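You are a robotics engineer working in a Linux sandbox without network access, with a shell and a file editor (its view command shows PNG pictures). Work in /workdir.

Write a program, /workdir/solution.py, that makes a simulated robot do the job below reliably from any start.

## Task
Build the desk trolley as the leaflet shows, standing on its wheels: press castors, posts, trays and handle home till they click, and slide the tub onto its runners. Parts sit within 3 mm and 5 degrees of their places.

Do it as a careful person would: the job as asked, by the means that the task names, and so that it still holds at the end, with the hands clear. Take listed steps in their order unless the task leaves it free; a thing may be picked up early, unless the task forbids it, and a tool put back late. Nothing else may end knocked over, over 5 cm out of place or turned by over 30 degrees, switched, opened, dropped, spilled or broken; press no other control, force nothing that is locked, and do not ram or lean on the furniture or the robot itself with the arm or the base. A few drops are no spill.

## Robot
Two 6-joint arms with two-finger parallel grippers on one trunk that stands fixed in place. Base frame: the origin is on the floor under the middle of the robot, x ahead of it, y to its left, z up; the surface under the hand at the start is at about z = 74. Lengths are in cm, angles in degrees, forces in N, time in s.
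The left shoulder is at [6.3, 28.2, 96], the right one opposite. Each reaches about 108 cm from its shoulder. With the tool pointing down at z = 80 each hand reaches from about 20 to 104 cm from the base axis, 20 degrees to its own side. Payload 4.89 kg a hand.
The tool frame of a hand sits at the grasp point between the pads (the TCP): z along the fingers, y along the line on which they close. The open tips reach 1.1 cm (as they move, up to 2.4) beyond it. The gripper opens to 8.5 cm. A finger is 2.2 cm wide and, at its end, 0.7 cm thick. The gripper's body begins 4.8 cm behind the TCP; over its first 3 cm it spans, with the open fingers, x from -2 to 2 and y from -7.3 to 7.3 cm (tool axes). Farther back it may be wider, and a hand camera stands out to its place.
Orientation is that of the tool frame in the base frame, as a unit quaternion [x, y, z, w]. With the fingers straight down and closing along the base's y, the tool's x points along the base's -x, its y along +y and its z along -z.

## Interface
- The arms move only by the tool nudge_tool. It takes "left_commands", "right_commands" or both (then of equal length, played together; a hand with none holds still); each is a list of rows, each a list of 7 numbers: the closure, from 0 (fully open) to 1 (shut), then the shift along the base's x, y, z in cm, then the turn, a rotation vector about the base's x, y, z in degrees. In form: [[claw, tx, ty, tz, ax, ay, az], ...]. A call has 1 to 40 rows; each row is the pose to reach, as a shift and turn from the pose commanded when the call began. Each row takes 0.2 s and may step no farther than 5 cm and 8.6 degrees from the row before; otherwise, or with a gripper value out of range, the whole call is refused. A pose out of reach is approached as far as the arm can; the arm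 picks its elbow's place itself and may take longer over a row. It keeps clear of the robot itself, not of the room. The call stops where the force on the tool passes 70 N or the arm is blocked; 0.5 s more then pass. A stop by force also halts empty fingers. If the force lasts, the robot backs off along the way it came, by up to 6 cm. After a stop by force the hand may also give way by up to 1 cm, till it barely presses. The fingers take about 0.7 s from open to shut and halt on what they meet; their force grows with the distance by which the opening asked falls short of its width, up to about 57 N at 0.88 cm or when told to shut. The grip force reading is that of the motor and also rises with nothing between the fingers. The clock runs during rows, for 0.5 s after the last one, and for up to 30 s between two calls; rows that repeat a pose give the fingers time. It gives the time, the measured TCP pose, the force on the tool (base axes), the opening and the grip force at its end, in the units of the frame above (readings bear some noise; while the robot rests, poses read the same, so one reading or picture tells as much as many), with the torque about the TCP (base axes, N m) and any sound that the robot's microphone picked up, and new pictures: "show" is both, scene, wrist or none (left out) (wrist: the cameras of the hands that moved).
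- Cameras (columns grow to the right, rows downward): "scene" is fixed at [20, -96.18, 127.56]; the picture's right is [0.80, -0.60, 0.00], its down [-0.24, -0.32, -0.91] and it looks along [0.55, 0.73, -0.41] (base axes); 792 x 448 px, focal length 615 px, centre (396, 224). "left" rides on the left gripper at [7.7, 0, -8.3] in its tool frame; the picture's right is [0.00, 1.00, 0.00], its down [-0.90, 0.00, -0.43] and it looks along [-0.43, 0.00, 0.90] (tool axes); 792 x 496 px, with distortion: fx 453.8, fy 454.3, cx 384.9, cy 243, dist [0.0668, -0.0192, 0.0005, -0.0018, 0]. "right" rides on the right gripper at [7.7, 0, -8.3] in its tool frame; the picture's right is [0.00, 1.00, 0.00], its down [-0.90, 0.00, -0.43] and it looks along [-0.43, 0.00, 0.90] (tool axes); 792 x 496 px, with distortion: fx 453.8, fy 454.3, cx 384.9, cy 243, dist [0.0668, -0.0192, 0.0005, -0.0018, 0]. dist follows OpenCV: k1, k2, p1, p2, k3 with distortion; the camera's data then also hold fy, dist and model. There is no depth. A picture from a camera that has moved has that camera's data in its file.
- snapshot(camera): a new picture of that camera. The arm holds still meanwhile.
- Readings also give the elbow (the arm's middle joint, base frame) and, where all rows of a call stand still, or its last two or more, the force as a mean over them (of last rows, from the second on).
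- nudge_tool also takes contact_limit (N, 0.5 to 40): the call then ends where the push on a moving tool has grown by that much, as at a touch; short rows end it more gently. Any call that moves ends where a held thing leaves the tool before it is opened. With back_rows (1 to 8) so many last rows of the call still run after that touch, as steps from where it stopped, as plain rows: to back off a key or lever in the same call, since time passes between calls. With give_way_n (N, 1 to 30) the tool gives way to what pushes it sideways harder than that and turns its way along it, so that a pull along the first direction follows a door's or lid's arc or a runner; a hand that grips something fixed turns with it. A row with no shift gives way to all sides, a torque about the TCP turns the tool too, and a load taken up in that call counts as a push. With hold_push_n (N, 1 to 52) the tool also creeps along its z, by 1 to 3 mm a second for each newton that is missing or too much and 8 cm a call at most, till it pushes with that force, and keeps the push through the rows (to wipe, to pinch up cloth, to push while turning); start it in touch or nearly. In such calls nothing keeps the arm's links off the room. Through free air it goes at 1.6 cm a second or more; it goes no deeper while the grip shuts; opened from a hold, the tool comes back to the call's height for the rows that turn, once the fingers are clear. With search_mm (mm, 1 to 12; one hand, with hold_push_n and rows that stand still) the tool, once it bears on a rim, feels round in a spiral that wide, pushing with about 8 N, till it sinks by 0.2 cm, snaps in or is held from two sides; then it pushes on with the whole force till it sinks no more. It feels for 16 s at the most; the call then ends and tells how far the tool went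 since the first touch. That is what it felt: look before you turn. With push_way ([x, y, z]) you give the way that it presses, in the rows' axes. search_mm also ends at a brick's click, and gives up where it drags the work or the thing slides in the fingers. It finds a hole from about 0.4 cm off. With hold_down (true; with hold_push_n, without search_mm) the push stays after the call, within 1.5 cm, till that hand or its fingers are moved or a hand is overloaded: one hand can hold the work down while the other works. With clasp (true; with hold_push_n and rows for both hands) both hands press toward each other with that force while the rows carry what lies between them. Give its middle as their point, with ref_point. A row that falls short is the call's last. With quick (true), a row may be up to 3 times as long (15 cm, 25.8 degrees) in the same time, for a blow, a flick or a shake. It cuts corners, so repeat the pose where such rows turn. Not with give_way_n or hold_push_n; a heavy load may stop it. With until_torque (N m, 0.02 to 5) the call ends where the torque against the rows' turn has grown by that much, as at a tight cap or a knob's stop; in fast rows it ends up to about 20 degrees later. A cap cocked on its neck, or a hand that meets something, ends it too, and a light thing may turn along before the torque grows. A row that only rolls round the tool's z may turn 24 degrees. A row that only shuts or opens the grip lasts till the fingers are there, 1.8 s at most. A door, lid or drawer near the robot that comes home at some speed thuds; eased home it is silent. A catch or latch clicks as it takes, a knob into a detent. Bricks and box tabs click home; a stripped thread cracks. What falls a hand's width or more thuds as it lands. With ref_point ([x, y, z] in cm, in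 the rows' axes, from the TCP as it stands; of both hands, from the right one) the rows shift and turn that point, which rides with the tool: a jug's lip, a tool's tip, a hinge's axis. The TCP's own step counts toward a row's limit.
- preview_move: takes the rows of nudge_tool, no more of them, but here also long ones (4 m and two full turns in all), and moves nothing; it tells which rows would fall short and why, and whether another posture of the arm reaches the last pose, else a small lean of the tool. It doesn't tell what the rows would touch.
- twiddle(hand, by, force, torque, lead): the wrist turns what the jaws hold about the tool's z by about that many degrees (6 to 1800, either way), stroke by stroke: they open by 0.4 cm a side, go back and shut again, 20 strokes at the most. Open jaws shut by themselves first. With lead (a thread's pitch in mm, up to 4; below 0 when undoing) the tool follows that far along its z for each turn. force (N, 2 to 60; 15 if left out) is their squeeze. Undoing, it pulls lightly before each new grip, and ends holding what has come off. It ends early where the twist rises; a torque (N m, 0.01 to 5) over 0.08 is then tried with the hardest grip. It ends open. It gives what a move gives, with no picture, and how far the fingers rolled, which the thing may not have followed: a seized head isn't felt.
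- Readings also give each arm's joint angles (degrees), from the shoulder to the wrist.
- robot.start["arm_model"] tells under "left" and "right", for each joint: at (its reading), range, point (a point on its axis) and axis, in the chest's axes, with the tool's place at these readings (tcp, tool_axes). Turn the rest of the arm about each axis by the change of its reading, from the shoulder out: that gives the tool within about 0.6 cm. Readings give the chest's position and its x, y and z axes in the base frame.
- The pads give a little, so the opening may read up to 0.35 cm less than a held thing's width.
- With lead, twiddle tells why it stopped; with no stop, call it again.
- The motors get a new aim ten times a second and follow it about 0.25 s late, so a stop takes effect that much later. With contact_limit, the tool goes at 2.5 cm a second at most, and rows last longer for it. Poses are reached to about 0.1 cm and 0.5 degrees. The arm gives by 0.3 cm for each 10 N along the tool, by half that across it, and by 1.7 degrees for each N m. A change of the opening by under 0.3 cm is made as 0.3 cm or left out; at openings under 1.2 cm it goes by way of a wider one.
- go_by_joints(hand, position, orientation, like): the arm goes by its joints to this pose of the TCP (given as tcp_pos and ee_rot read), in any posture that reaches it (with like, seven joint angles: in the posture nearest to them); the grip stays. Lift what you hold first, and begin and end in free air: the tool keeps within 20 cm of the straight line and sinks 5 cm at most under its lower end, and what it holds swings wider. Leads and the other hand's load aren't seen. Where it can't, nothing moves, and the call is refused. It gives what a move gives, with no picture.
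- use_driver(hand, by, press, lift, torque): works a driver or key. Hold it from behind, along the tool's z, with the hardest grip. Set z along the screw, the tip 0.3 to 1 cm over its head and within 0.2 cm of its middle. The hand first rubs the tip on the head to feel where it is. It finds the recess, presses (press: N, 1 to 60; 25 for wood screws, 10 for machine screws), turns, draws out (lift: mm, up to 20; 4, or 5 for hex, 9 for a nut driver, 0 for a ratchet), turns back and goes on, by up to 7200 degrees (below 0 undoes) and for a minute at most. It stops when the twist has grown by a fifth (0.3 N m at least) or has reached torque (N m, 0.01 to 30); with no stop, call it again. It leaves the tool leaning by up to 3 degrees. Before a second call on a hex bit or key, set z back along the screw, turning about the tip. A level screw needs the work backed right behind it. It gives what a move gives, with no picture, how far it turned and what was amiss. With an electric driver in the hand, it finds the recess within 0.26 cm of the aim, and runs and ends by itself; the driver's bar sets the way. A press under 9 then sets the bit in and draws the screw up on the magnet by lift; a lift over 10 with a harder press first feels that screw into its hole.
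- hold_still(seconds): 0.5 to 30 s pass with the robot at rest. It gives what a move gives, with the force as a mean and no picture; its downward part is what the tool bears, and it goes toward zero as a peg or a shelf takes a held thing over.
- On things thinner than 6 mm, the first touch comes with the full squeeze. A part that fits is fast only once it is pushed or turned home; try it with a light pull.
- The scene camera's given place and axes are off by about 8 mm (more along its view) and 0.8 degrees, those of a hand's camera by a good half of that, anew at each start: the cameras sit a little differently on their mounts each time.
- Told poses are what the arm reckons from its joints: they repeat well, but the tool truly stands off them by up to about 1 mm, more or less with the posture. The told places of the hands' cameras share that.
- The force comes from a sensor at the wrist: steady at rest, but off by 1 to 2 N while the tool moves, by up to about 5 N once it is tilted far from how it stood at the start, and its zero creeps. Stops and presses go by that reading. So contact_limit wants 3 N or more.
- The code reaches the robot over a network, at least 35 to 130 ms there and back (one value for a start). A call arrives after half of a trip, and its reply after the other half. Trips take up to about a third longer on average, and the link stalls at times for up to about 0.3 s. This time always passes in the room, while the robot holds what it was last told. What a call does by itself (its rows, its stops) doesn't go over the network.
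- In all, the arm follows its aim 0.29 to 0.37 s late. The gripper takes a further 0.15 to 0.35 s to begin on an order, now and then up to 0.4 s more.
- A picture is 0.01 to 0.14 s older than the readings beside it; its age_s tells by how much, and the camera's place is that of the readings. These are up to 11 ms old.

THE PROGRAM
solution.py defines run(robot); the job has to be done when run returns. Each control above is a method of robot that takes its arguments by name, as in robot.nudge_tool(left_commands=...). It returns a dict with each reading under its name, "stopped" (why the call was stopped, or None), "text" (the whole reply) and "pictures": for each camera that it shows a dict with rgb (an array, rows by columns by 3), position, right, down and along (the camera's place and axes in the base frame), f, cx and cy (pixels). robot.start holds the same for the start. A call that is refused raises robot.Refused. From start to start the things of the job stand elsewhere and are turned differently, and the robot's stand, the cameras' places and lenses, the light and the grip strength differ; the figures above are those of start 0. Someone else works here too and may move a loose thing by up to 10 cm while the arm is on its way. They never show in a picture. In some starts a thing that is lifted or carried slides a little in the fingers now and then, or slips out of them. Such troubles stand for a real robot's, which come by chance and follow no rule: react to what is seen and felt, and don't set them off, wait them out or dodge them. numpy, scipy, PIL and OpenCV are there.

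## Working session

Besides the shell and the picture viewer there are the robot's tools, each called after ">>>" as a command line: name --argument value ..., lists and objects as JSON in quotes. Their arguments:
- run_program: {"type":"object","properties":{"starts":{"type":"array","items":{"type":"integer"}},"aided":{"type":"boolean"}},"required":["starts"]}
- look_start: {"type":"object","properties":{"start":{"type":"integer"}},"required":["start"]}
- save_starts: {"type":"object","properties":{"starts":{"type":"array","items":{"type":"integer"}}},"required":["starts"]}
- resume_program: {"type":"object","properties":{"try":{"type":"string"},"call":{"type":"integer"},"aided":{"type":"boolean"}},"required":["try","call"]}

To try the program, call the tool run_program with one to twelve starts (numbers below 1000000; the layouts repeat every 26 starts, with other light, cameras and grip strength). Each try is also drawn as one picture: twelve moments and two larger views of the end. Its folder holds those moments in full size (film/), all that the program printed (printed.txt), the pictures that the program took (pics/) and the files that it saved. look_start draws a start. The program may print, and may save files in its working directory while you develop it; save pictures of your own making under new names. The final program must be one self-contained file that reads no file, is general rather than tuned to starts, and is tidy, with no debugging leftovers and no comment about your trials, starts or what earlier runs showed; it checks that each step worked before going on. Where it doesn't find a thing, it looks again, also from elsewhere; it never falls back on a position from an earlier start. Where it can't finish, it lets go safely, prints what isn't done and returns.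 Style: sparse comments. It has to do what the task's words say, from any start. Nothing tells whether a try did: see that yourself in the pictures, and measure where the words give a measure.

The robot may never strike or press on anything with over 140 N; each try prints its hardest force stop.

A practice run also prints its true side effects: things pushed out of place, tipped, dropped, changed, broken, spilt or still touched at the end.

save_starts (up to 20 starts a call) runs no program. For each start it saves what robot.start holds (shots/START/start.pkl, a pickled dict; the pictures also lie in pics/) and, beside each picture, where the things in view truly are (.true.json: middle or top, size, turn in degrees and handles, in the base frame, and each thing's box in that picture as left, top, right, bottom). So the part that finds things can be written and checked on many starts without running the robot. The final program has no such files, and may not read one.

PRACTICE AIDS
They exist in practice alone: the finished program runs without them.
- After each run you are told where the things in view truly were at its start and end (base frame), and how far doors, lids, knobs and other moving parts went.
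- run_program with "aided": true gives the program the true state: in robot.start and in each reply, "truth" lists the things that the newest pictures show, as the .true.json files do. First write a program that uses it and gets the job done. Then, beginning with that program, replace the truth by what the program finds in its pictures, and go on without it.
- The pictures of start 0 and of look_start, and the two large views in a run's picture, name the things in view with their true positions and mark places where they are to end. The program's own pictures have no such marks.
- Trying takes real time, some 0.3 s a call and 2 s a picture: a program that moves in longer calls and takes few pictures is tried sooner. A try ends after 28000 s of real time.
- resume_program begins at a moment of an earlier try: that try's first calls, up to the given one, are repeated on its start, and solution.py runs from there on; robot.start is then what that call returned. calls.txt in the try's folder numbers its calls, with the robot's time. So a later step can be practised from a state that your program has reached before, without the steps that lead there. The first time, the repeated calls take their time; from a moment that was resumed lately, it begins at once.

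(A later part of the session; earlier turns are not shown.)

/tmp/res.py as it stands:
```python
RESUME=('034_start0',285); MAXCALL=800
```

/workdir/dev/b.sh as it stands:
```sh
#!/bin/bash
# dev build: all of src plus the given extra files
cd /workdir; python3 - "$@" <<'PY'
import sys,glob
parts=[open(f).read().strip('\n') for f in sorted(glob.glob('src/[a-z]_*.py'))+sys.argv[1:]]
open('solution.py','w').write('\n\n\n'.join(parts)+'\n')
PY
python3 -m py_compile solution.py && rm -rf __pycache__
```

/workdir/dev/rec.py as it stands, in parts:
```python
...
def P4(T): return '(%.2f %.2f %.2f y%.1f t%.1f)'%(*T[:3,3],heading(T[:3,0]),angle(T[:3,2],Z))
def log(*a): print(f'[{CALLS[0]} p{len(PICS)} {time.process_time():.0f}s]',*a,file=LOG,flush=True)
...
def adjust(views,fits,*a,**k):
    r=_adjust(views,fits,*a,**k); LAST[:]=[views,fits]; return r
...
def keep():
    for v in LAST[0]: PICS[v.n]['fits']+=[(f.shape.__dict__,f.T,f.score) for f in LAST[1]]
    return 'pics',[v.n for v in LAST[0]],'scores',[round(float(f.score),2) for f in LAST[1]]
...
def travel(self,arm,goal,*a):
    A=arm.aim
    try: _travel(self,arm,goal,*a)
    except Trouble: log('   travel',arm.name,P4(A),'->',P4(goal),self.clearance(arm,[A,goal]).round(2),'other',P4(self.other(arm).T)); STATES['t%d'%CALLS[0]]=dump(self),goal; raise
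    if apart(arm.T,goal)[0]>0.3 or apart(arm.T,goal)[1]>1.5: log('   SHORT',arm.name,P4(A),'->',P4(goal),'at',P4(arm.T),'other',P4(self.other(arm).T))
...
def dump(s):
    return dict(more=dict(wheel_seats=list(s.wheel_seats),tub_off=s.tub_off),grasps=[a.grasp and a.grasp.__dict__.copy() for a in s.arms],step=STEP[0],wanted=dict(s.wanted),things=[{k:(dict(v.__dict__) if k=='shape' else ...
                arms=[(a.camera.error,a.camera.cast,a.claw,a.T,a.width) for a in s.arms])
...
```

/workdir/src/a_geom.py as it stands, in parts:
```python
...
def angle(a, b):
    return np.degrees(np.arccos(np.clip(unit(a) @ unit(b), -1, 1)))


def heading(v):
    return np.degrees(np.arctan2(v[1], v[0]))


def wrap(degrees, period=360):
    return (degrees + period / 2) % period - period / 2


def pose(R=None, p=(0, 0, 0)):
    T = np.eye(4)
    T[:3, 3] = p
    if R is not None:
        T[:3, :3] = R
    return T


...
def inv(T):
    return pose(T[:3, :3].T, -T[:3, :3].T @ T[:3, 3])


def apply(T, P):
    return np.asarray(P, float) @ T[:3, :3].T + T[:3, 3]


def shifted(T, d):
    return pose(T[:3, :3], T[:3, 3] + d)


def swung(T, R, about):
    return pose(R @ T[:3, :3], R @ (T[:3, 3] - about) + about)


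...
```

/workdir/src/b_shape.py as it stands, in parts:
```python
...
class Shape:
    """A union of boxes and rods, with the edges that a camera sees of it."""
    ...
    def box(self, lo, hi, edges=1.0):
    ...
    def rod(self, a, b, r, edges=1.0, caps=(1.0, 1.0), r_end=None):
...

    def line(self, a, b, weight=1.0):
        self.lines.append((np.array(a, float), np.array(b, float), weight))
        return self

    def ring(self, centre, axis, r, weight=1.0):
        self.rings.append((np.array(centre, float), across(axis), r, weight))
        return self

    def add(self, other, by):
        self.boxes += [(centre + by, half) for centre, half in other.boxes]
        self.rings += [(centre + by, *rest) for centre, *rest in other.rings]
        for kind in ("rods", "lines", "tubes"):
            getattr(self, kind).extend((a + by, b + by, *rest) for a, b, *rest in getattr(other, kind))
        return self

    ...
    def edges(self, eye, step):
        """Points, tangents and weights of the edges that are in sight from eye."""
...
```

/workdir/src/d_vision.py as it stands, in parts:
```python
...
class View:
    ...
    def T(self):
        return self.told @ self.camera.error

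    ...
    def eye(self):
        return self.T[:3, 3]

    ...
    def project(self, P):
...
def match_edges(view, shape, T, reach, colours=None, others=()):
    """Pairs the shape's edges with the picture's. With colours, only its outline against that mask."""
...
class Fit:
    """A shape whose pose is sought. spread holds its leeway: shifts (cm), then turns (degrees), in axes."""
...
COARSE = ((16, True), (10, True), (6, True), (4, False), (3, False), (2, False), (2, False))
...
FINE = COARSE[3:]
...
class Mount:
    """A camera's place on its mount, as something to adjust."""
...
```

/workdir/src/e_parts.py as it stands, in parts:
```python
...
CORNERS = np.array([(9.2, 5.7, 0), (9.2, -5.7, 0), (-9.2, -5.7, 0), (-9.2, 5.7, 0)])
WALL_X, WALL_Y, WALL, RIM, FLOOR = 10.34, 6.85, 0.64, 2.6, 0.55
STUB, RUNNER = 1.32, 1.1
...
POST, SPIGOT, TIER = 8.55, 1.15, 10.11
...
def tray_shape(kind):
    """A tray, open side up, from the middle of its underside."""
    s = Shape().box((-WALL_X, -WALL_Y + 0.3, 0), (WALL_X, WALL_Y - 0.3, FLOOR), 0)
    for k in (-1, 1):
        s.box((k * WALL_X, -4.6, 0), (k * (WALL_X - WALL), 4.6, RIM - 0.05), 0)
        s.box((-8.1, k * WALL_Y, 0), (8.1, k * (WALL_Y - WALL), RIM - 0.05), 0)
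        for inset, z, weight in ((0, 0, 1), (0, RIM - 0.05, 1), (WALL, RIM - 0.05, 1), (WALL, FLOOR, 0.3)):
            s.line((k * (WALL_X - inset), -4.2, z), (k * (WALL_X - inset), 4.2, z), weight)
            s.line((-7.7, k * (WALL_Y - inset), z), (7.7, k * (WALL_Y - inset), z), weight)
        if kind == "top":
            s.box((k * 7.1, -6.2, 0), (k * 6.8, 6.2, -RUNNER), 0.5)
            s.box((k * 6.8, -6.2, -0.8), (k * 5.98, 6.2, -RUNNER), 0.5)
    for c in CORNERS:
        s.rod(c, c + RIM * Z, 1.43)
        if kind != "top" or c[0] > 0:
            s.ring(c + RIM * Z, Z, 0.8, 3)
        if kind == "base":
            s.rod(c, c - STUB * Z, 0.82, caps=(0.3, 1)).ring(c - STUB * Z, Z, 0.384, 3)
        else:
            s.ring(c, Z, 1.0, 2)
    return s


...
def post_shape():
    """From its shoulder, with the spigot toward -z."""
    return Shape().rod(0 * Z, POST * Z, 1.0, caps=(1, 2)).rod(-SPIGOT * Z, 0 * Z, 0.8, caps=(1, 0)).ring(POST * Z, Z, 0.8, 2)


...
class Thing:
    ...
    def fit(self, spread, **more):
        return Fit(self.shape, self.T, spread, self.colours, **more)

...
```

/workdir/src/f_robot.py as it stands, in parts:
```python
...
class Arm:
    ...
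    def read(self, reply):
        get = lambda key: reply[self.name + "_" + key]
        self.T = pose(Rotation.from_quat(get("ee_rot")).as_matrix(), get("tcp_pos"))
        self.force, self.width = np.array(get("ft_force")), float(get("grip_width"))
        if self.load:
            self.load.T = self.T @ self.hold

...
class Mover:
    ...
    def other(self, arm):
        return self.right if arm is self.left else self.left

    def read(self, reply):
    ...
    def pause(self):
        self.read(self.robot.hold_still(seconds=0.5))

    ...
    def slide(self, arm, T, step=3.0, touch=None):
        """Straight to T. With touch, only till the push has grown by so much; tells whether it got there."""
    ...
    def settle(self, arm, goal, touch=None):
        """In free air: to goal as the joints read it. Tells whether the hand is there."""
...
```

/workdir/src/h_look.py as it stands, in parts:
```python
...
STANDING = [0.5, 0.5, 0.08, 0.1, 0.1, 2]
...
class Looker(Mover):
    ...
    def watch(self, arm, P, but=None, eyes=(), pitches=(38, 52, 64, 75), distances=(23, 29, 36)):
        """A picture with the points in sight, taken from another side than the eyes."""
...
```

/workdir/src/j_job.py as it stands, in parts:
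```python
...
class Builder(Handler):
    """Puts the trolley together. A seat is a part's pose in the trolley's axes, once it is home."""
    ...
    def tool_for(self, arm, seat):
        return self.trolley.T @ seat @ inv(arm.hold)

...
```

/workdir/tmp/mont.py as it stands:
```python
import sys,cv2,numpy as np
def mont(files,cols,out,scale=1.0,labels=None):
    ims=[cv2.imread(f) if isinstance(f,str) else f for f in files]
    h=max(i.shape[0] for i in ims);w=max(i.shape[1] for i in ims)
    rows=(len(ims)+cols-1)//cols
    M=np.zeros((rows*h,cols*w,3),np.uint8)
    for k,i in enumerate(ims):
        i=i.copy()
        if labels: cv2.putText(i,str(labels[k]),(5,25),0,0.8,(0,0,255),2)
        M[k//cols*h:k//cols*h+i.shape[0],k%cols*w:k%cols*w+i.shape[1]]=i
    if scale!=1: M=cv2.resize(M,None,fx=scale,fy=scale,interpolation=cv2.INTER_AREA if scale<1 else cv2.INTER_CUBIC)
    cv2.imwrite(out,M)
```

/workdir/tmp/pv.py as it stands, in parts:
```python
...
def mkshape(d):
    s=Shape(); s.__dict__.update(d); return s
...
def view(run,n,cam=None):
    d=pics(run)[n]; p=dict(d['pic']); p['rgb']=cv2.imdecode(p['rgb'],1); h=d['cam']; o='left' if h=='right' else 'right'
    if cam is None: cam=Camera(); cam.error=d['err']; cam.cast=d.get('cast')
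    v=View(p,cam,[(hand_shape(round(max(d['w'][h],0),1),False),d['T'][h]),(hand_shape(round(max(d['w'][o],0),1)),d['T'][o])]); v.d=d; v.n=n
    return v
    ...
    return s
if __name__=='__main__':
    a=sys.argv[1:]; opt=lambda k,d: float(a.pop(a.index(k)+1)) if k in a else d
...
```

View /workdir/tmp/a.png

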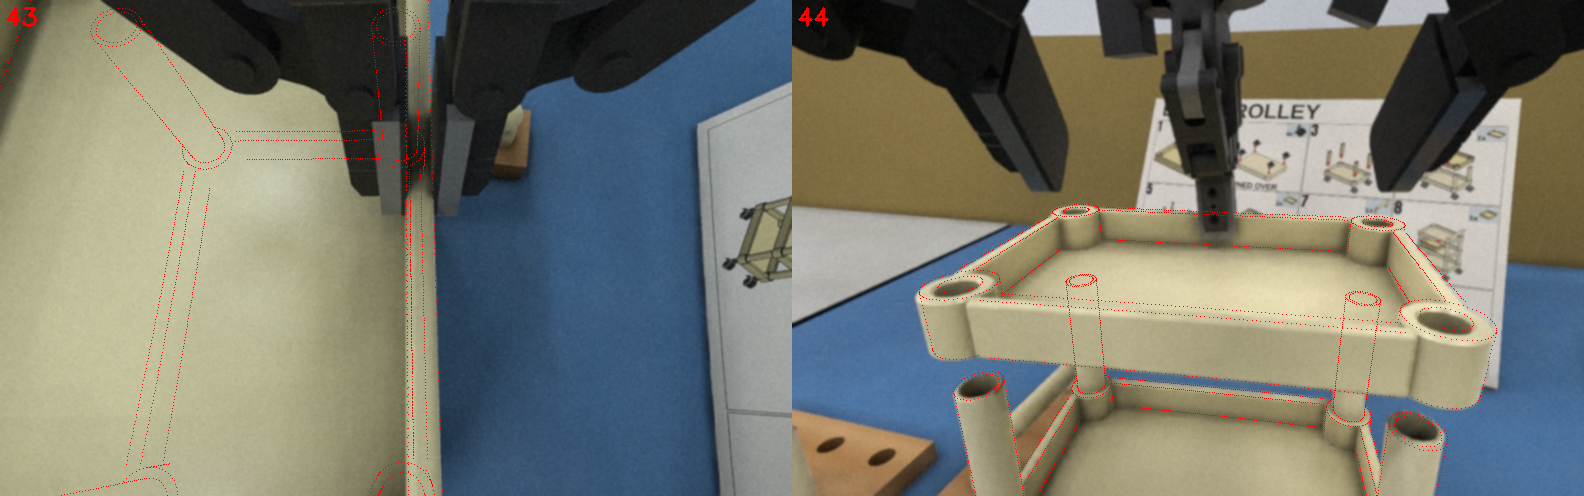

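```bash
cd /workdir && cat > dev/s4.py <<'EOF'
def multi(self,arm,n):
    helper,thing=self.other(arm),arm.load
    P=apply(self.trolley.T@pose(None,TIER*Z),np.vstack([CORNERS,CORNERS+1.5*Z,CORNERS+3.5*Z]))
    views=[]
    for k in range(n): views.append(self.watch(helper,P,thing,[v.eye for v in views[-2:]],pitches=(52,64,75,84)))
    def est(vs):
        fits=[thing.fit([0.3,0.3,0.3,1.5,4,1.5],axes=arm.T[:3,:3],pivot=apply(inv(arm.hold),1.2*Z)),self.trolley.fit(STANDING)]
        adjust(vs,fits,COARSE); r=inv(fits[1].T)@fits[0].T
        log('   est',[v.n for v in vs],[(apply(inv(self.trolley.T),v.eye)).round(0).tolist() for v in vs] if len(vs)==1 else '',P4(r),P4(fits[1].T),[round(f.score,2) for f in fits]); return fits
    if n>2:
        for v in views: est([v])
        est(views[:2])
    fits=est(views); keep(); thing.T,self.trolley.T=[f.T for f in fits]; arm.hold=inv(arm.T)@thing.T
def insert(self,arm,seat):
    self.travel(arm,shifted(self.tool_for(arm,seat),2.5*Z)); self.pause()
    multi(self,arm,5)
    for off in [(0,0),(0.1,0),(-0.1,0),(0,0.1),(0,-0.1),(0.2,0),(-0.2,0),(0,0.2),(0,-0.2)]:
        goal=shifted(self.tool_for(arm,seat),self.trolley.T[:3,:3]@(*off,0))
        self.settle(arm,shifted(goal,1.6*Z)); f0=arm.force; out=[]
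        for h in (1.1,0.9,0.7,0.5,0.3):
            self.slide(arm,shifted(goal,h*Z),0.2); out.append((h,round(float(arm.T[2,3]-goal[2,3]),2),(arm.force-f0).round(1).tolist()))
            if (arm.force-f0)[2]>9: break
        log('OFF',off,out)
        self.slide(arm,shifted(goal,2.5*Z),0.4); self.pause(); multi(self,arm,2)
    raise StopIteration
Builder.insert=insert
EOF
echo "RESUME=('037_start0',489)" > /tmp/res.py; dev/b.sh dev/rec.py /tmp/res.py dev/s4.py
```

```text
(no output)
```

>>> resume_program --try "037_start0" --call 489

```text
start 0: the program ran to its end; ended at 1052 s after 152 calls; force stops 0; side effects: dt shelf is still touched; picture: runs/038_start0/film.png
truly, at the start (base frame, cm): desk trolley base middle [81.5, -11.5, 75.3], turned -90.0 degrees; small hanging tub middle [68.2, -46.8, 75.8], turned -91.0 degrees; small castor middle [65.5, -22.8, 74.7], turned -5.0 degrees; small castor middle [68.9, -17.8, 74.7], turned -5.0 degrees; small castor middle [84.4, -33.4, 74.7], turned 143.0 degrees; small castor middle [63.6, -16.3, 74.7], turned -46.0 degrees; short post middle [64.3, 33.3, 79.5], turned -92.0 degrees; short post middle [64.1, 28.3, 79.5], turned -92.0 degrees; short post middle [63.9, 23.3, 79.5], turned -92.0 degrees; short post middle [63.7, 18.3, 79.5], turned -92.0 degrees; desk trolley shelf middle [92.6, 27.0, 75.3], turned -26.0 degrees; desk trolley top middle [93.9, -50.8, 75.8], turned 162.0 degrees; small push handle middle [74.6, 7.1, 78.3], turned -94.0 degrees; short post middle [69.7, 33.1, 79.5], turned -92.0 degrees; short post middle [69.5, 28.1, 79.5], turned -92.0 degrees; short post middle [69.3, 23.1, 79.5], turned -92.0 degrees
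truly, at the end (base frame, cm): desk trolley base middle [68.7, -7.1, 80.4], turned 96.0 degrees; small hanging tub middle [68.2, -46.8, 75.8], turned -91.0 degrees; short post middle [73.3, 2.7, 85.4], turned -131.0 degrees; short post middle [64.1, 28.3, 79.5], turned -92.0 degrees; short post middle [63.9, 23.3, 79.5], turned -92.0 degrees; short post middle [63.7, 18.3, 79.5], turned -92.0 degrees; desk trolley shelf middle [68.6, -7.1, 92.8], turned -84.0 degrees; desk trolley top middle [93.9, -50.8, 75.8], turned 162.0 degrees; small push handle middle [74.6, 7.1, 78.3], turned -94.0 degrees; short post middle [69.7, 33.1, 79.5], turned -92.0 degrees; short post middle [62.1, 1.4, 85.4], turned -12.0 degrees; short post middle [75.3, -15.6, 85.4], turned -26.0 degrees; short post middle [64.0, -16.9, 85.4], turned -147.0 degrees; small castor hood middle [74.8, -15.2, 76.2], turned to -180.6 degrees (shut 0.0, open 360.0); small castor wheel middle [74.6, -15.1, 75.5], turned to -96.1 degrees (shut 0.0, open 360.0); small castor hood middle [64.7, -16.8, 76.2], turned to 225.4 degrees (shut 0.0, open 360.0)
truly, parts that move: small castor hood turns from 0 (shut) to 360 (open) degrees: 101.7 at the start, -164.2 to 102.8 on the way, -164.2 at the end; small castor hood turns from 0 (shut) to 360 (open) degrees: -164.2 at the start, -164.2 to -162.6 on the way, -162.6 at the end; small castor wheel turns from 0 (shut) to 360 (open) degrees: -91.9 at the start, -101.5 to -83.3 on the way, -96.1 at the end; small castor hood turns from 0 (shut) to 360 (open) degrees: 226.1 at the start, 226.1 to 227.5 on the way, 226.1 at the end; small castor hood turns from 0 (shut) to 360 (open) degrees: 27 at the start, 22.5 to 27 on the way, 22.5 at the end; small castor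 hood turns from 0 (shut) to 360 (open) degrees: -157.7 at the start, -160.7 to -157.7 on the way, -160.7 at the end; small castor hood turns from 0 (shut) to 360 (open) degrees: 230.9 at the start, 230.9 to 230.9 on the way, 230.9 at the end; small castor hood turns from 0 (shut) to 360 (open) degrees: -161 at the start, -161 to -161 on the way, -161 at the end
```

```bash
cd /workdir; cut -c1-260 runs/038*/log.txt | grep -v "seize ->\|heard: snap" | head -60
```

```text
[489 p0 1s] == step 10
[489 p0 1s] mount_tray shelf 1
[498 p1 2s]    approach -> left shelf(92.69 26.91 74.09 y153.9 t0.4) G(w0.6 o3.0 c0.29) tool (95.33 32.89 77.59 y-26.1 t174.9) pics [0] scores [0.85]
[516 p6 4s]    est [1] [[17.0, -13.0, 23.0]] (0.00 -0.21 12.47 y179.4 t0.6) (68.67 -7.20 79.07 y-84.6 t0.1) [np.float64(0.48), np.float64(0.69)]
[516 p6 4s]    est [2] [[-8.0, -20.0, 23.0]] (0.08 -0.40 12.52 y179.7 t1.2) (68.74 -7.22 79.07 y-84.9 t0.1) [np.float64(0.47), np.float64(0.57)]
[516 p6 4s]    est [3] [[30.0, -3.0, 15.0]] (0.01 -0.21 12.52 y178.9 t0.3) (68.69 -7.33 79.11 y-84.4 t0.1) [np.float64(0.92), np.float64(0.7)]
[516 p6 4s]    est [4] [[15.0, -11.0, 27.0]] (0.11 -0.26 12.44 y-179.9 t0.6) (68.68 -7.19 79.05 y-84.5 t0.0) [np.float64(0.62), np.float64(0.79)]
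[516 p6 4s]    est [5] [[-3.0, -24.0, 15.0]] (0.26 -0.20 12.59 y179.9 t0.3) (68.67 -7.19 79.09 y-84.7 t0.1) [np.float64(0.71), np.float64(0.63)]
[516 p6 5s]    est [1, 2]  (0.08 -0.19 12.46 y179.7 t0.9) (68.65 -7.21 79.08 y-84.8 t0.0) [np.float64(0.48), np.float64(0.63)]
[516 p6 5s]    est [1, 2, 3, 4, 5]  (0.14 -0.33 12.51 y179.7 t0.7) (68.67 -7.20 79.09 y-84.5 t0.1) [np.float64(0.48), np.float64(0.66)]
[524 p6 5s] OFF (0, 0) [(1.1, 1.09, [-0.2, 0.2, -0.1]), (0.9, 0.93, [-0.2, 0.3, 0.3]), (0.7, 0.72, [-0.2, -0.2, 1.8]), (0.5, 0.46, [0.1, 0.2, -0.2]), (0.3, 0.32, [0.1, 0.5, 0.1])]
[530 p8 6s]    est [6, 7]  (-0.07 -0.12 12.66 y179.2 t0.4) (68.64 -7.17 79.06 y-85.0 t0.2) [np.float64(0.48), np.float64(0.65)]
[538 p8 6s] OFF (0.1, 0) [(1.1, 1.13, [-0.4, -0.1, 0.9]), (0.9, 1.08, [-0.3, 0.6, 5.0]), (0.7, 1.03, [-0.4, 0.2, 5.8]), (0.5, 0.88, [-0.5, 0.2, 7.0]), (0.3, 0.77, [-0.2, 0.0, 8.3])]
[544 p10 7s]    est [8, 9]  (0.08 0.01 12.67 y180.0 t1.0) (68.73 -7.22 79.09 y-84.5 t0.2) [np.float64(0.52), np.float64(0.63)]
[552 p10 7s] OFF (-0.1, 0) [(1.1, 1.21, [-0.7, 0.0, 0.4]), (0.9, 1.07, [0.1, 0.0, 3.3]), (0.7, 1.02, [-0.1, -0.2, 5.7]), (0.5, 0.95, [-0.2, 0.0, 8.7]), (0.3, 0.79, [-0.7, 0.3, 9.5])]
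[558 p12 8s]    est [10, 11]  (0.03 0.01 12.68 y179.7 t0.6) (68.72 -7.11 79.05 y-84.2 t0.2) [np.float64(0.49), np.float64(0.65)]
[566 p12 8s] OFF (0, 0.1) [(1.1, 1.18, [0.2, 0.3, 2.2]), (0.9, 1.09, [-0.2, 0.4, 4.1]), (0.7, 1.03, [-0.5, 0.3, 5.9]), (0.5, 0.98, [-0.2, 0.2, 8.9]), (0.3, 0.98, [0.0, 0.4, 11.4])]
[572 p14 9s]    est [12, 13]  (-0.03 0.29 12.58 y-179.2 t0.3) (68.70 -7.09 79.03 y-84.5 t0.2) [np.float64(0.54), np.float64(0.68)]
[580 p14 9s] OFF (0, -0.1) [(1.1, 1.17, [-0.5, -0.3, 0.5]), (0.9, 0.9, [0.0, -0.1, 0.5]), (0.7, 0.74, [-0.5, -0.4, 0.2]), (0.5, 0.54, [-0.5, 0.0, 0.3]), (0.3, 0.38, [-0.1, -0.5, 2.5])]
[586 p16 9s]    est [14, 15]  (0.02 -0.04 12.57 y179.5 t0.7) (68.61 -7.02 79.05 y-84.3 t0.1) [np.float64(0.5), np.float64(0.7)]
[594 p16 9s] OFF (0.2, 0) [(1.1, 1.18, [-0.2, -0.3, 0.9]), (0.9, 1.04, [0.0, 0.4, 2.7]), (0.7, 1.02, [0.2, 0.5, 4.9]), (0.5, 0.93, [0.5, 0.5, 7.3]), (0.3, 0.82, [-0.2, 0.6, 8.2])]
[600 p18 10s]    est [16, 17]  (0.05 0.06 12.63 y180.0 t0.3) (68.64 -7.10 79.06 y-84.1 t0.2) [np.float64(0.54), np.float64(0.68)]
[608 p18 10s] OFF (-0.2, 0) [(1.1, 1.15, [-0.1, 0.0, 0.4]), (0.9, 1.07, [-0.4, 0.3, 2.8]), (0.7, 0.99, [-0.1, -0.2, 5.6]), (0.5, 0.94, [-0.1, -0.5, 9.0]), (0.3, 0.75, [0.4, 0.0, 8.2])]
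[614 p20 11s]    est [18, 19]  (-0.07 0.07 12.66 y179.8 t0.9) (68.53 -7.06 79.05 y-84.0 t0.2) [np.float64(0.51), np.float64(0.69)]
[622 p20 11s] OFF (0, 0.2) [(1.1, 1.14, [-0.2, -0.7, 1.4]), (0.9, 1.07, [-0.2, -0.4, 4.0]), (0.7, 0.97, [-0.1, -0.3, 6.5]), (0.5, 0.9, [0.1, -0.7, 7.9]), (0.3, 0.78, [0.3, -0.9, 8.6])]
[628 p22 12s]    est [20, 21]  (-0.02 0.07 12.58 y180.0 t0.9) (68.67 -7.05 79.05 y-84.1 t0.2) [np.float64(0.53), np.float64(0.67)]
[635 p22 12s] OFF (0, -0.2) [(1.1, 1.14, [0.3, 0.2, 0.4]), (0.9, 0.97, [0.3, 0.0, 2.6]), (0.7, 0.87, [0.4, -0.3, 4.3]), (0.5, 0.71, [0.6, 0.2, 4.6]), (0.3, 0.63, [0.4, 0.4, 5.7])]
[641 p24 13s]    est [22, 23]  (0.04 -0.03 12.51 y179.8 t0.6) (68.57 -7.06 79.08 y-83.8 t0.2) [np.float64(0.59), np.float64(0.68)]
[641 p24 13s] end
```

```bash
cd /workdir && cat tmp/dv.py; python3 tmp/pv.py 038 2 5 -k 2 -c 1 -s 1
```

```text
import sys,pickle,glob,json,os
sys.path.insert(0,'/workdir/tmp')
from mont import mont
def load_src(names,g):
    for n in names:
        f=glob.glob(f'/workdir/src/{n}_*.py')[0]
        exec(compile(open(f).read(),f,'exec'),g)
import numpy as np, cv2
np.set_printoptions(precision=3,suppress=True,linewidth=160)
def overlay(v,items,k=1,step=0.15,around=None,size=120,flip=False,color=(0,0,255)):
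    im=cv2.resize(np.clip(v.image[...,::-1]*1.15,0,255).astype(np.uint8),None,fx=k,fy=k,interpolation=cv2.INTER_CUBIC)
    for sh,T in items:
        Ti=np.linalg.inv(T)
        P,_,_=sh.edges(Ti[:3,:3]@v.eye+Ti[:3,3],step)
        for u in v.project(P@T[:3,:3].T+T[:3,3]):
            x,y=int(round((u[0]+.5)*k-.5)),int(round((u[1]+.5)*k-.5))
            if 0<=x<im.shape[1] and 0<=y<im.shape[0]: im[y:y+1+(k>2),x:x+1+(k>2)]=color
    if around is not None:
        c=v.project(np.array([around],float))[0]*k
        im=cv2.getRectSubPix(im,(int(size*k),int(size*k)),(round(c[0])-.5,round(c[1])-.5))
    return im[::-1,::-1].copy() if flip else im
PAL=np.array([(0,128,0),(255,120,0),(150,255,255),(0,80,200),(0,0,0),(200,200,200)],np.uint8)
def fit_dims(G,make,p0,views,Ts,its=6,reach=2,fixed=(),others=()):
    """fit shape parameters by finite differences of edge positions"""
    p=dict(p0); keys=[k for k in p if k not in fixed]
    for it in range(its):
        JJ=[];rr=[];ww=[]
        sh=make(**p)
        alt=[make(**{**p,k:p[k]+0.01}) for k in keys]
        from scipy.spatial import cKDTree
        for v in views:
          for T in Ts:
            P,n,t,w,s=G['match_edges'](v,sh,T,reach,None,others)
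            if len(P)==0: continue
            uv=v.project(G['apply'](T,P)); miss=t-(uv*n).sum(1)
            eye=G['apply'](G['inv'](T),v.eye); J=[]
            for a in alt:
                P2,al,_=a.edges(eye,0.03)
                d,i=cKDTree(P2).query(P)
                Q=P2[i]+al[i]*((P-P2[i])*al[i]).sum(1)[:,None]
                j=((v.project(G['apply'](T,Q))-uv)*n).sum(1)/0.01
                J.append(np.where(d<0.04,j,0))
            JJ.append(np.array(J).T); rr.append(miss); ww.append(w*s/(1+(miss/(reach/2.5))**2)**2)
        J,r,w=np.vstack(JJ),np.concatenate(rr),np.concatenate(ww)
        x=np.linalg.solve(J.T@(J*w[:,None])+np.eye(len(keys))*300,J.T@(w*r))
        for k,d in zip(keys,x): p[k]+=d
    return p
```

View /workdir/tmp/a.png

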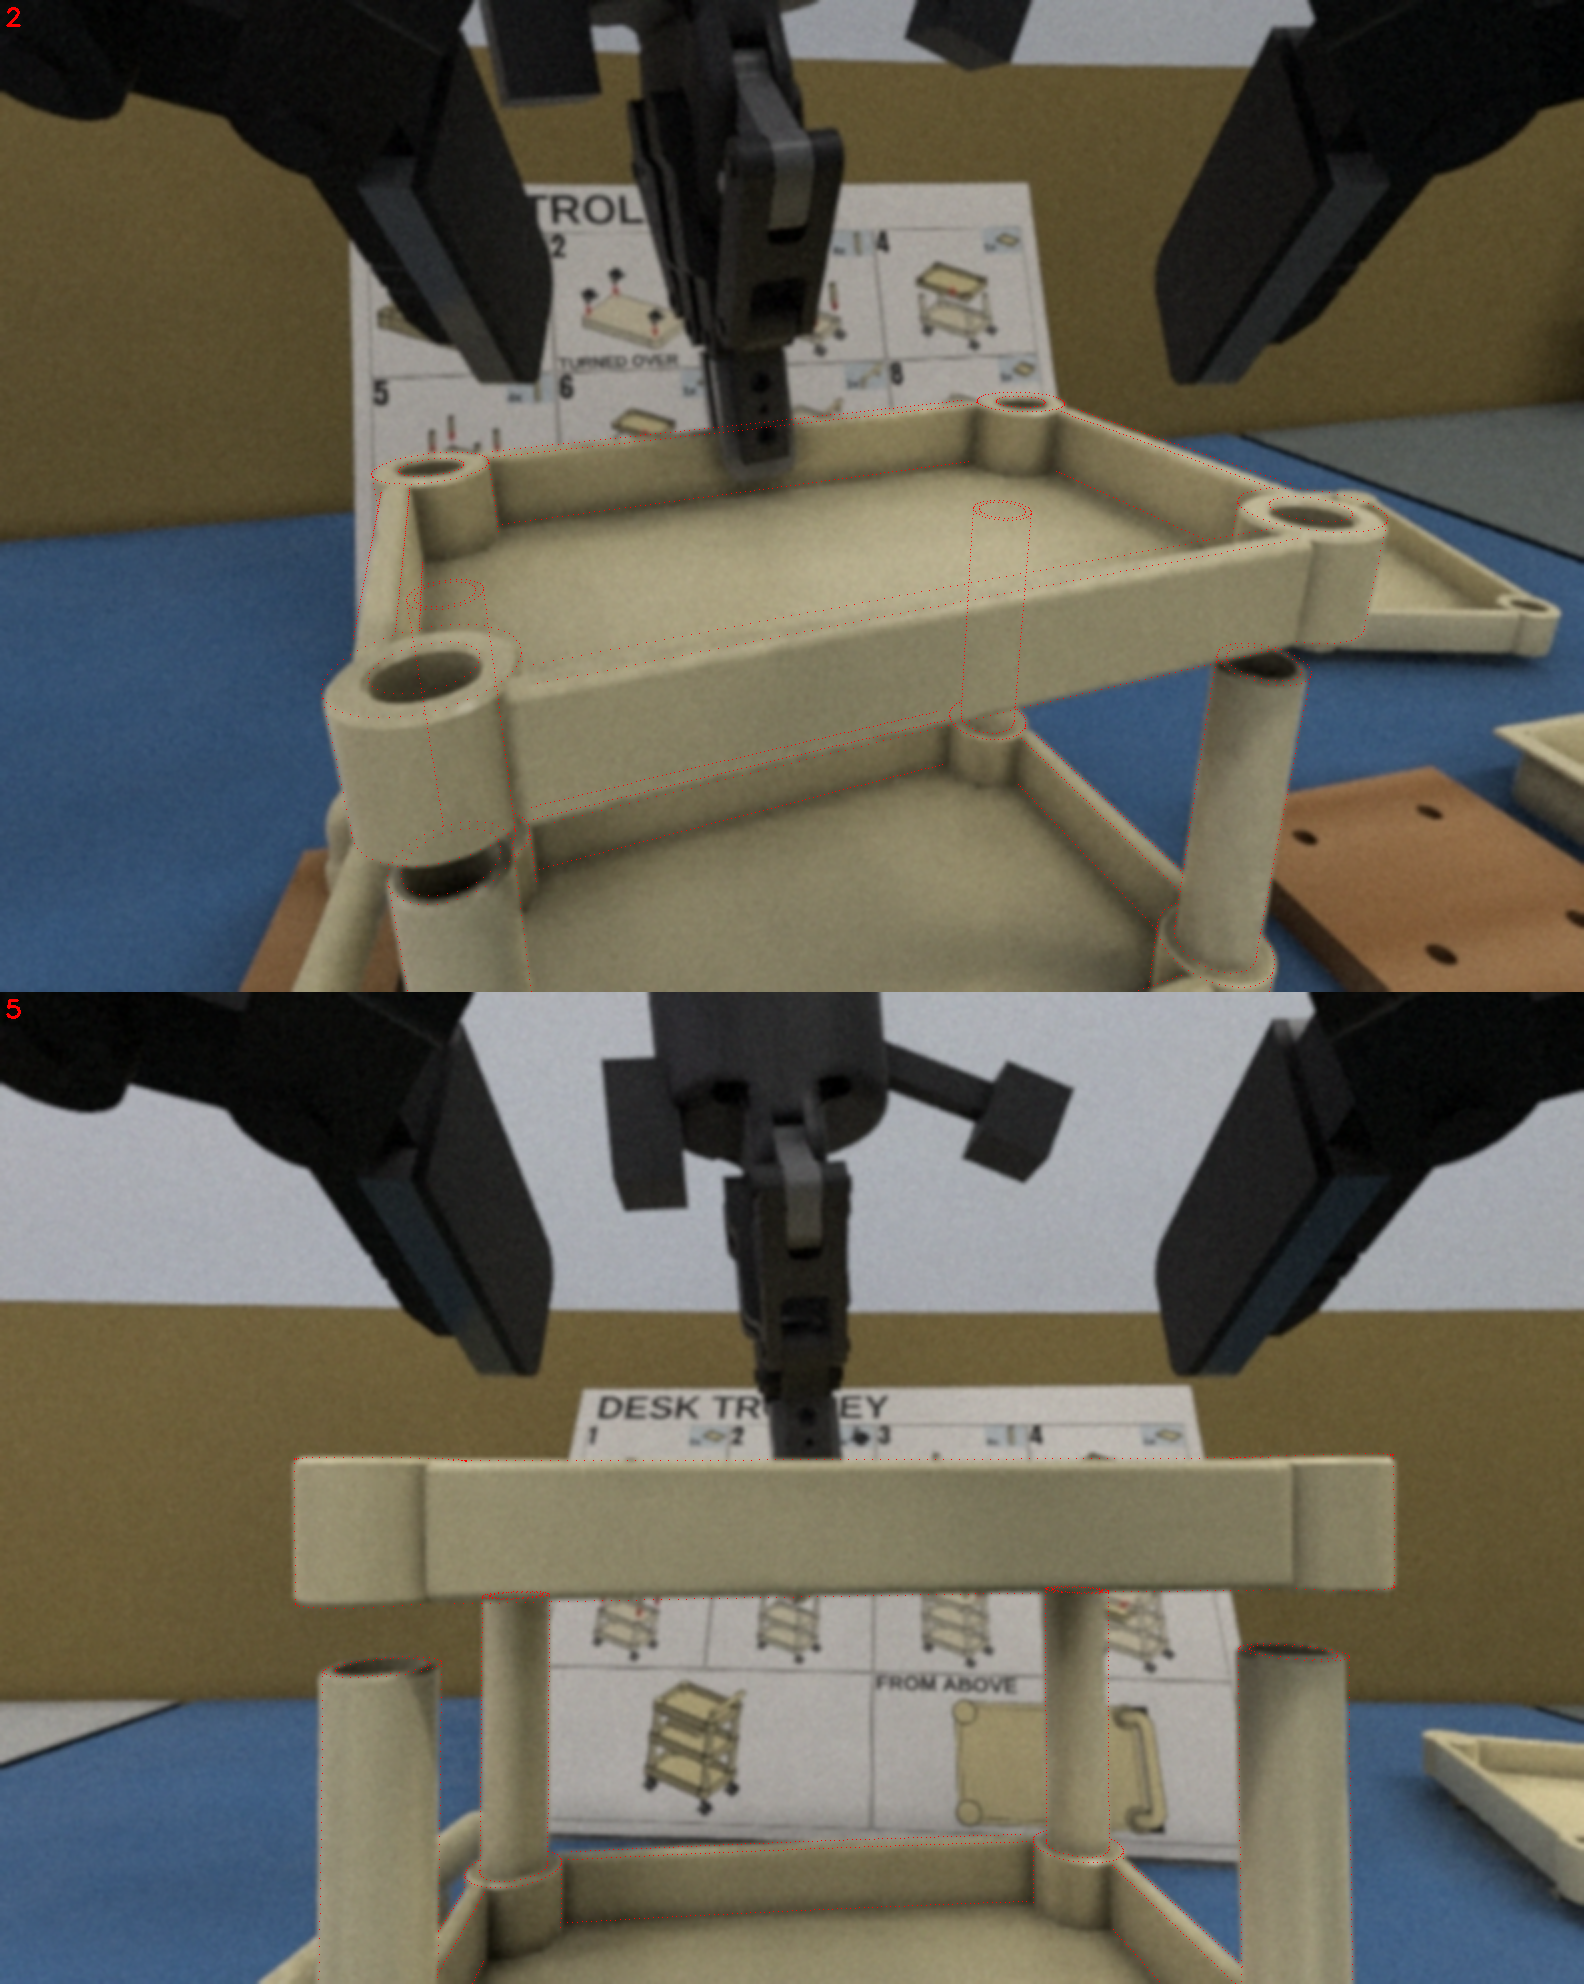

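```bash
cd /workdir/tmp && cat > m7.py <<'EOF'
from pv import *
from scipy.spatial import cKDTree
def tray(kind='shelf',cx=9.2,cy=5.7,R=1.42,rim=2.6,wo=1.15,wi=0.5,wt=2.58,wb=0.0,rho=0.13,hole=0.8,floor=0.55,rt=1.41,rb=1.41,soft=0.0,**k):
    s=Shape(); wx,wy=cx+wo,cy+wo; ix,iy=cx+wi,cy+wi
    s.box((-wx+rho,-wy+rho,wb),(wx-rho,wy-rho,floor),0)
    for k in (-1,1):
        for P,o,i,h in ((lambda u,v,z:np.array((k*u,v,z)),wx,ix,cy-1.1),(lambda u,v,z:np.array((v,k*u,z)),wy,iy,cx-1.1)):
            s.box(P(o,-h,wb+rho),P(i,h,wt-rho),0); s.box(P(o-rho,-h,wb),P(i+rho,h,wt),0); h-=0.45
            for u,z in ((o-rho,wb+rho),(o-rho,wt-rho),(i+rho,wt-rho)): s.tubes.append((P(u,-h,z),P(u,h,z),rho,rho,1))
            if soft:
                for u,z in ((o-.3*rho,wb+.3*rho),(o-.3*rho,wt-.3*rho),(i+.3*rho,wt-.3*rho),(i,floor)): s.line(P(u,-h,z),P(u,h,z),soft)
    for c in np.sign(CORNERS)*(cx,cy,0):
        s.rod(c,c+rim*Z,R,caps=(0,0)); s.rods[-1]=(c,c+rim*Z,R-0.04); s.ring(c,Z,rb).ring(c+rim*Z,Z,rt).ring(c+rim*Z,Z,hole,3)
    return s
def posts(cx=9.2,cy=5.7,L=8.55,r=1.0,rp=0.98,ri=0.8,**k):
    s=tray('base',cx=cx,cy=cy,**k); rim=k.get('rim',2.6)
    for c in np.sign(CORNERS)*(cx,cy,0):
        s.rod(c+rim*Z,c+(rim+L)*Z,r,caps=(0,0)); s.rods[-1]=(c+rim*Z,c+(rim+L)*Z,r-0.04); s.ring(c+(rim+L)*Z,Z,rp).ring(c+(rim+L)*Z,Z,ri,2)
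    return s
def bundle(p0,items,its=5,reach=2.5,fixed=('cx',)):
    """items: [make, view, T, others]"""
    p=dict(p0); keys=[k for k in p if k not in fixed]
    for it in range(its):
        H=np.eye(len(keys))*200; g=np.zeros(len(keys)); back=[]; res=[]
        sh={m:(m(**p),[m(**{**p,k:p[k]+0.01}) for k in keys]) for m in {i[0] for i in items}}
        for item in items:
            m,v,T,others=item
            P,n,t,w,s=match_edges(v,sh[m][0],T,reach,None,others); W=apply(T,P)
            uv=v.project(W); miss=t-(uv*n).sum(1); eye=apply(inv(T),v.eye); J=[]
            for a in sh[m][1]:
                P2,al,_=a.edges(eye,0.05); d,i=cKDTree(P2).query(P); Q=P2[i]+al[i]*((P-P2[i])*al[i]).sum(1)[:,None]
                J.append(np.where(d<0.05,((v.project(apply(T,Q))-uv)*n).sum(1)/0.01,0))
            J=np.array(J).T
            K=np.array([((v.project(W+d)-uv)*n).sum(1)/1e-3 for d in [1e-3*e for e in np.eye(3)]+[np.cross(1e-3*e,W-T[:3,3]) for e in np.eye(3)]]).T
            w=w*s/(1+(miss/(reach/2.5))**2)**2; res.append(np.sqrt((w*miss**2).sum()/w.sum()))
            A=np.linalg.inv(K.T@(K*w[:,None])+np.diag([10]*3+[3000]*3)); B=K.T@(J*w[:,None]); b=K.T@(w*miss)
            H+=J.T@(J*w[:,None])-B.T@A@B; g+=J.T@(w*miss)-B.T@A@b; back.append((A,B,b))
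        x=np.linalg.solve(H,g)
        for k,d in zip(keys,x): p[k]+=d
        for item,(A,B,b) in zip(items,back):
            y=A@(b-B@x); item[2]=shifted(swung(item[2],cv2.Rodrigues(y[3:])[0],item[2][:3,3]),y[:3])
        print('rms %.3f'%np.mean(res),' '.join(f'{k}={v:.3f}' for k,v in p.items()),flush=True)
    return p
if __name__=='__main__':
    items=[]
    for n in list(range(1,16)):
        v=view('038',n); (s1,T1,_),(s2,T2,_)=v.d['fits'][-2:]
        f=[Fit(tray(),T1,[.3,.3,.3,2,2,2]),Fit(posts(),T2,[.3,.3,.3,2,2,2])]; adjust([v],f,FINE)
        items+=[[tray,v,f[0].T,[(f[1].shape,f[1].T)]],[posts,v,f[1].T,[(f[0].shape,f[0].T)]]]
    p=bundle(dict(cx=9.2,cy=5.7,R=1.42,rim=2.6,wo=1.15,wi=0.5,wt=2.58,wb=0.0,rho=0.13,hole=0.8,rt=1.41,rb=1.41,L=8.55,r=1.0,rp=0.98,ri=0.8),items,6)
    pickle.dump((p,[i[2] for i in items]),open('m7.pkl','wb'))
    for k in range(5): print(P4(inv(items[2*k+1][2])@items[2*k][2]),P4(items[2*k][2]),P4(items[2*k+1][2]))
EOF
time python3 m7.py
```

```text
rms 0.469 cx=9.200 cy=5.700 R=1.425 rim=2.592 wo=1.143 wi=0.505 wt=2.573 wb=-0.006 rho=0.123 hole=0.801 rt=1.412 rb=1.415 L=8.531 r=1.006 rp=0.974 ri=0.802
rms 0.467 cx=9.200 cy=5.700 R=1.429 rim=2.585 wo=1.138 wi=0.509 wt=2.569 wb=-0.012 rho=0.120 hole=0.803 rt=1.413 rb=1.418 L=8.519 r=1.010 rp=0.968 ri=0.803
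rms 0.465 cx=9.200 cy=5.701 R=1.431 rim=2.578 wo=1.135 wi=0.513 wt=2.563 wb=-0.018 rho=0.119 hole=0.803 rt=1.414 rb=1.421 L=8.509 r=1.013 rp=0.961 ri=0.804
rms 0.463 cx=9.200 cy=5.702 R=1.433 rim=2.571 wo=1.131 wi=0.515 wt=2.558 wb=-0.024 rho=0.119 hole=0.803 rt=1.415 rb=1.423 L=8.499 r=1.015 rp=0.949 ri=0.805
rms 0.462 cx=9.200 cy=5.702 R=1.433 rim=2.565 wo=1.129 wi=0.518 wt=2.553 wb=-0.030 rho=0.120 hole=0.803 rt=1.417 rb=1.425 L=8.493 r=1.017 rp=0.935 ri=0.806
rms 0.460 cx=9.200 cy=5.703 R=1.433 rim=2.560 wo=1.126 wi=0.519 wt=2.549 wb=-0.034 rho=0.121 hole=0.802 rt=1.418 rb=1.425 L=8.489 r=1.017 rp=0.920 ri=0.806
(0.07 -0.31 12.44 y179.5 t0.3) (68.43 -7.29 91.58 y95.2 t0.4) (68.69 -7.20 79.14 y-84.3 t0.2)
(0.16 -0.47 12.51 y179.8 t0.8) (68.30 -7.36 91.65 y95.3 t1.2) (68.69 -7.25 79.14 y-84.5 t0.5)
(0.09 -0.15 12.51 y177.8 t0.2) (68.65 -7.32 91.66 y93.4 t0.4) (68.73 -7.32 79.16 y-84.4 t0.6)
(0.15 -0.25 12.41 y179.7 t0.3) (68.41 -7.32 91.55 y95.2 t0.1) (68.67 -7.23 79.14 y-84.5 t0.4)
(0.18 -0.32 12.61 y179.4 t1.2) (68.40 -7.35 91.82 y94.7 t1.0) (68.65 -7.19 79.20 y-84.7 t0.3)
real	0m14.493s
user	0m14.415s
sys	0m0.229s
```

```bash
cd /workdir/tmp && cat > m8.py <<'EOF'
from m7 import *
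import copy
V={n:view('038',n) for n in range(1,6)}
(s1,T1,_),(s2,T2,_)=V[1].d['fits'][-2:]
for name,A,B in (('old',mkshape(s1),mkshape(s2)),('new',tray(R=1.43,rim=2.59,wo=1.14,wt=2.57,rho=.12,rb=1.42),posts(R=1.43,rim=2.59,wo=1.14,wt=2.57,rho=.12,r=1.01,rp=.97,L=8.53)),
     ('soft',tray(R=1.43,rim=2.59,wo=1.14,wt=2.57,rho=.12,rb=1.42,soft=0.2),posts(R=1.43,rim=2.59,wo=1.14,wt=2.57,rho=.12,r=1.01,rp=.97,L=8.53,soft=0.2))):
  for free in (0.001,0.1):
    out=[]
    for pair in ((1,2),(1,5),(3,2),(3,5),(4,2),(4,5)):
        vs=[V[n] for n in pair]
        for v in vs: v.camera.error=v.d['err']
        f=[Fit(A,shifted(T1,(.1,.1,0)),[.3,.3,.3,2,2,.5]),Fit(B,T2,STANDING)]; adjust(vs,f,COARSE,[Mount(v.camera,(free,)*3,free) for v in vs]); r=inv(f[1].T)@f[0].T
        out.append([*r[:3,3],wrap(heading(r[:3,0]),180),angle(r[:3,2],Z),f[0].score,f[1].score])
    print(name,free,np.mean(out,0),np.std(out,0))
    if free>0.01: print(np.array(out)[:,:5].T)
EOF
python3 m8.py
```

```text
old 0.001 [ 0.139 -0.26  12.475 -0.273  0.753  0.566  0.666] [0.053 0.052 0.044 0.228 0.29  0.121 0.022]
old 0.1 [ 0.135 -0.266 12.501 -0.31   0.469  0.615  0.669] [0.062 0.079 0.041 0.129 0.204 0.12  0.016]
[[ 0.082  0.049  0.104  0.231  0.165  0.179]
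 [-0.214 -0.205 -0.156 -0.298 -0.353 -0.368]
 [12.463 12.503 12.433 12.553 12.521 12.533]
 [-0.227 -0.226 -0.41  -0.54  -0.296 -0.159]
 [ 0.612  0.472  0.784  0.179  0.511  0.259]]
new 0.001 [ 0.151 -0.336 12.452 -0.375  0.371  0.622  0.672] [0.048 0.036 0.038 0.15  0.16  0.109 0.023]
new 0.1 [ 0.129 -0.313 12.478 -0.449  0.238  0.646  0.685] [0.021 0.022 0.035 0.143 0.095 0.116 0.023]
[[ 0.106  0.114  0.108  0.164  0.144  0.139]
 [-0.301 -0.289 -0.322 -0.359 -0.303 -0.308]
 [12.427 12.484 12.467 12.511 12.448 12.53 ]
 [-0.459 -0.34  -0.709 -0.365 -0.538 -0.282]
 [ 0.324  0.379  0.277  0.147  0.122  0.179]]
soft 0.001 [ 0.132 -0.333 12.452 -0.424  0.404  0.608  0.668] [0.045 0.028 0.038 0.134 0.158 0.108 0.021]
soft 0.1 [ 0.127 -0.313 12.477 -0.403  0.25   0.64   0.677] [0.023 0.027 0.036 0.113 0.115 0.114 0.021]
[[ 0.1    0.111  0.105  0.163  0.143  0.137]
 [-0.294 -0.283 -0.339 -0.36  -0.298 -0.305]
 [12.433 12.483 12.447 12.511 12.457 12.533]
 [-0.371 -0.32  -0.6   -0.332 -0.507 -0.286]
 [ 0.285  0.379  0.397  0.153  0.082  0.205]]
```

```bash
cd /workdir && python3 - <<'EOF'
def sub(p,a,b):
    s=open(p).read(); assert a in s,(p,a); open(p,'w').write(s.replace(a,b))
p='src/b_shape.py'
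sub(p,'''    def line(self, a, b, weight=1.0):''','''    def rounded(self, a, b, inward, r, weight=0.2):
        """An edge from a to b that is rounded off; inward is the sum of its faces' inward normals."""
        self.tubes.append((a + r * inward, b + r * inward, r, r, 1.0))
        return self.line(a + 0.3 * r * inward, b + 0.3 * r * inward, weight)

    def line(self, a, b, weight=1.0):''')
p='src/e_parts.py'
s=open(p).read()
a=s.index('    s = Shape().box((-WALL_X, -WALL_Y + 0.3, 0)'); b=s.index('        if kind != "top" or c[0] > 0:')
s=s[:a]+'''    s = Shape().box((0.3 - WALL_X, 0.3 - WALL_Y, 0.03), (WALL_X - 0.3, WALL_Y - 0.3, FLOOR), 0)
    for k in (-1, 1):
        for out, far, along in ((k * X, WALL_X, 4.15 * Y), (k * Y, WALL_Y, 7.65 * X)):
            foot, top = far * out, (RIM - 0.03) * Z
            s.box(foot + 0.03 * (Z - out) - 1.08 * along, foot - (WALL - 0.03) * out + top - 0.03 * Z + 1.08 * along, 0)
            for edge, inward in ((foot, Z - out), (foot + top, -Z - out), (foot + top - WALL * out, out - Z)):
                s.rounded(edge - along, edge + along, inward, 0.12)
            s.line(foot - WALL * out + FLOOR * Z - along, foot - WALL * out + FLOOR * Z + along, 0.2)
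        if kind == "top":
            s.box((k * 7.1, -6.2, 0), (k * 6.8, 6.2, -RUNNER), 0.5)
            s.box((k * 6.8, -6.2, -0.8), (k * 5.98, 6.2, -RUNNER), 0.5)
    for c in CORNERS:
        s.rod(c, c + RIM * Z, 1.43, caps=(0, 0)).ring(c, Z, 1.42).ring(c + RIM * Z, Z, 1.41)
'''+s[b:]
s=s.replace('''    return Shape().rod(0 * Z, POST * Z, 1.0, caps=(1, 2)).rod(-SPIGOT * Z, 0 * Z, 0.8, caps=(1, 0)).ring(POST * Z, Z, 0.8, 2)''','''    s = Shape().rod(0 * Z, POST * Z, 1.01, caps=(1, 0)).rod(-SPIGOT * Z, 0 * Z, 0.8, caps=(1, 0))
    return s.ring(POST * Z, Z, 0.98).ring(POST * Z, Z, 0.8, 2)''')
open(p,'w').write(s)
EOF
cd tmp; cat > m9.py <<'EOF'
from m7 import *
V={n:view('038',n) for n in range(1,6)}
(s1,T1,_),(s2,T2,_)=V[1].d['fits'][-2:]
def B0():
    B=tray_shape('base')
    for c in CORNERS: B.add(post_shape(),c+RIM*Z)
    return B
def shrink(s,d): s.rods=[(a,b,r-d) for a,b,r in s.rods]; return s
for name,A,B in (('src',tray_shape('shelf'),B0()),('shrunk',shrink(tray_shape('shelf'),.04),shrink(B0(),.04))):
  for free in (0.1,0.3):
    out=[]
    for pair in ((1,2),(1,5),(3,2),(3,5),(4,2),(4,5)):
        vs=[V[n] for n in pair]
        for v in vs: v.camera.error=v.d['err']
        f=[Fit(A,shifted(T1,(.1,.1,0)),[.3,.3,.3,2,2,.5]),Fit(B,T2,STANDING)]; adjust(vs,f,COARSE,[Mount(v.camera,(free,)*3,free) for v in vs]); r=inv(f[1].T)@f[0].T
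        out.append([*r[:3,3],wrap(heading(r[:3,0]),180),angle(r[:3,2],Z),f[0].score,f[1].score])
    print(name,free,np.mean(out,0),np.std(out,0))
EOF
python3 m9.py
```

```text
src 0.1 [ 0.122 -0.301 12.495 -0.388  0.2    0.632  0.652] [0.024 0.028 0.038 0.155 0.09  0.111 0.02 ]
src 0.3 [ 0.144 -0.313 12.515 -0.453  0.16   0.631  0.661] [0.016 0.02  0.029 0.118 0.072 0.113 0.017]
shrunk 0.1 [ 0.123 -0.301 12.495 -0.388  0.2    0.631  0.651] [0.023 0.028 0.039 0.148 0.088 0.111 0.019]
shrunk 0.3 [ 0.145 -0.315 12.516 -0.448  0.16   0.631  0.66 ] [0.015 0.019 0.031 0.116 0.069 0.113 0.017]
```

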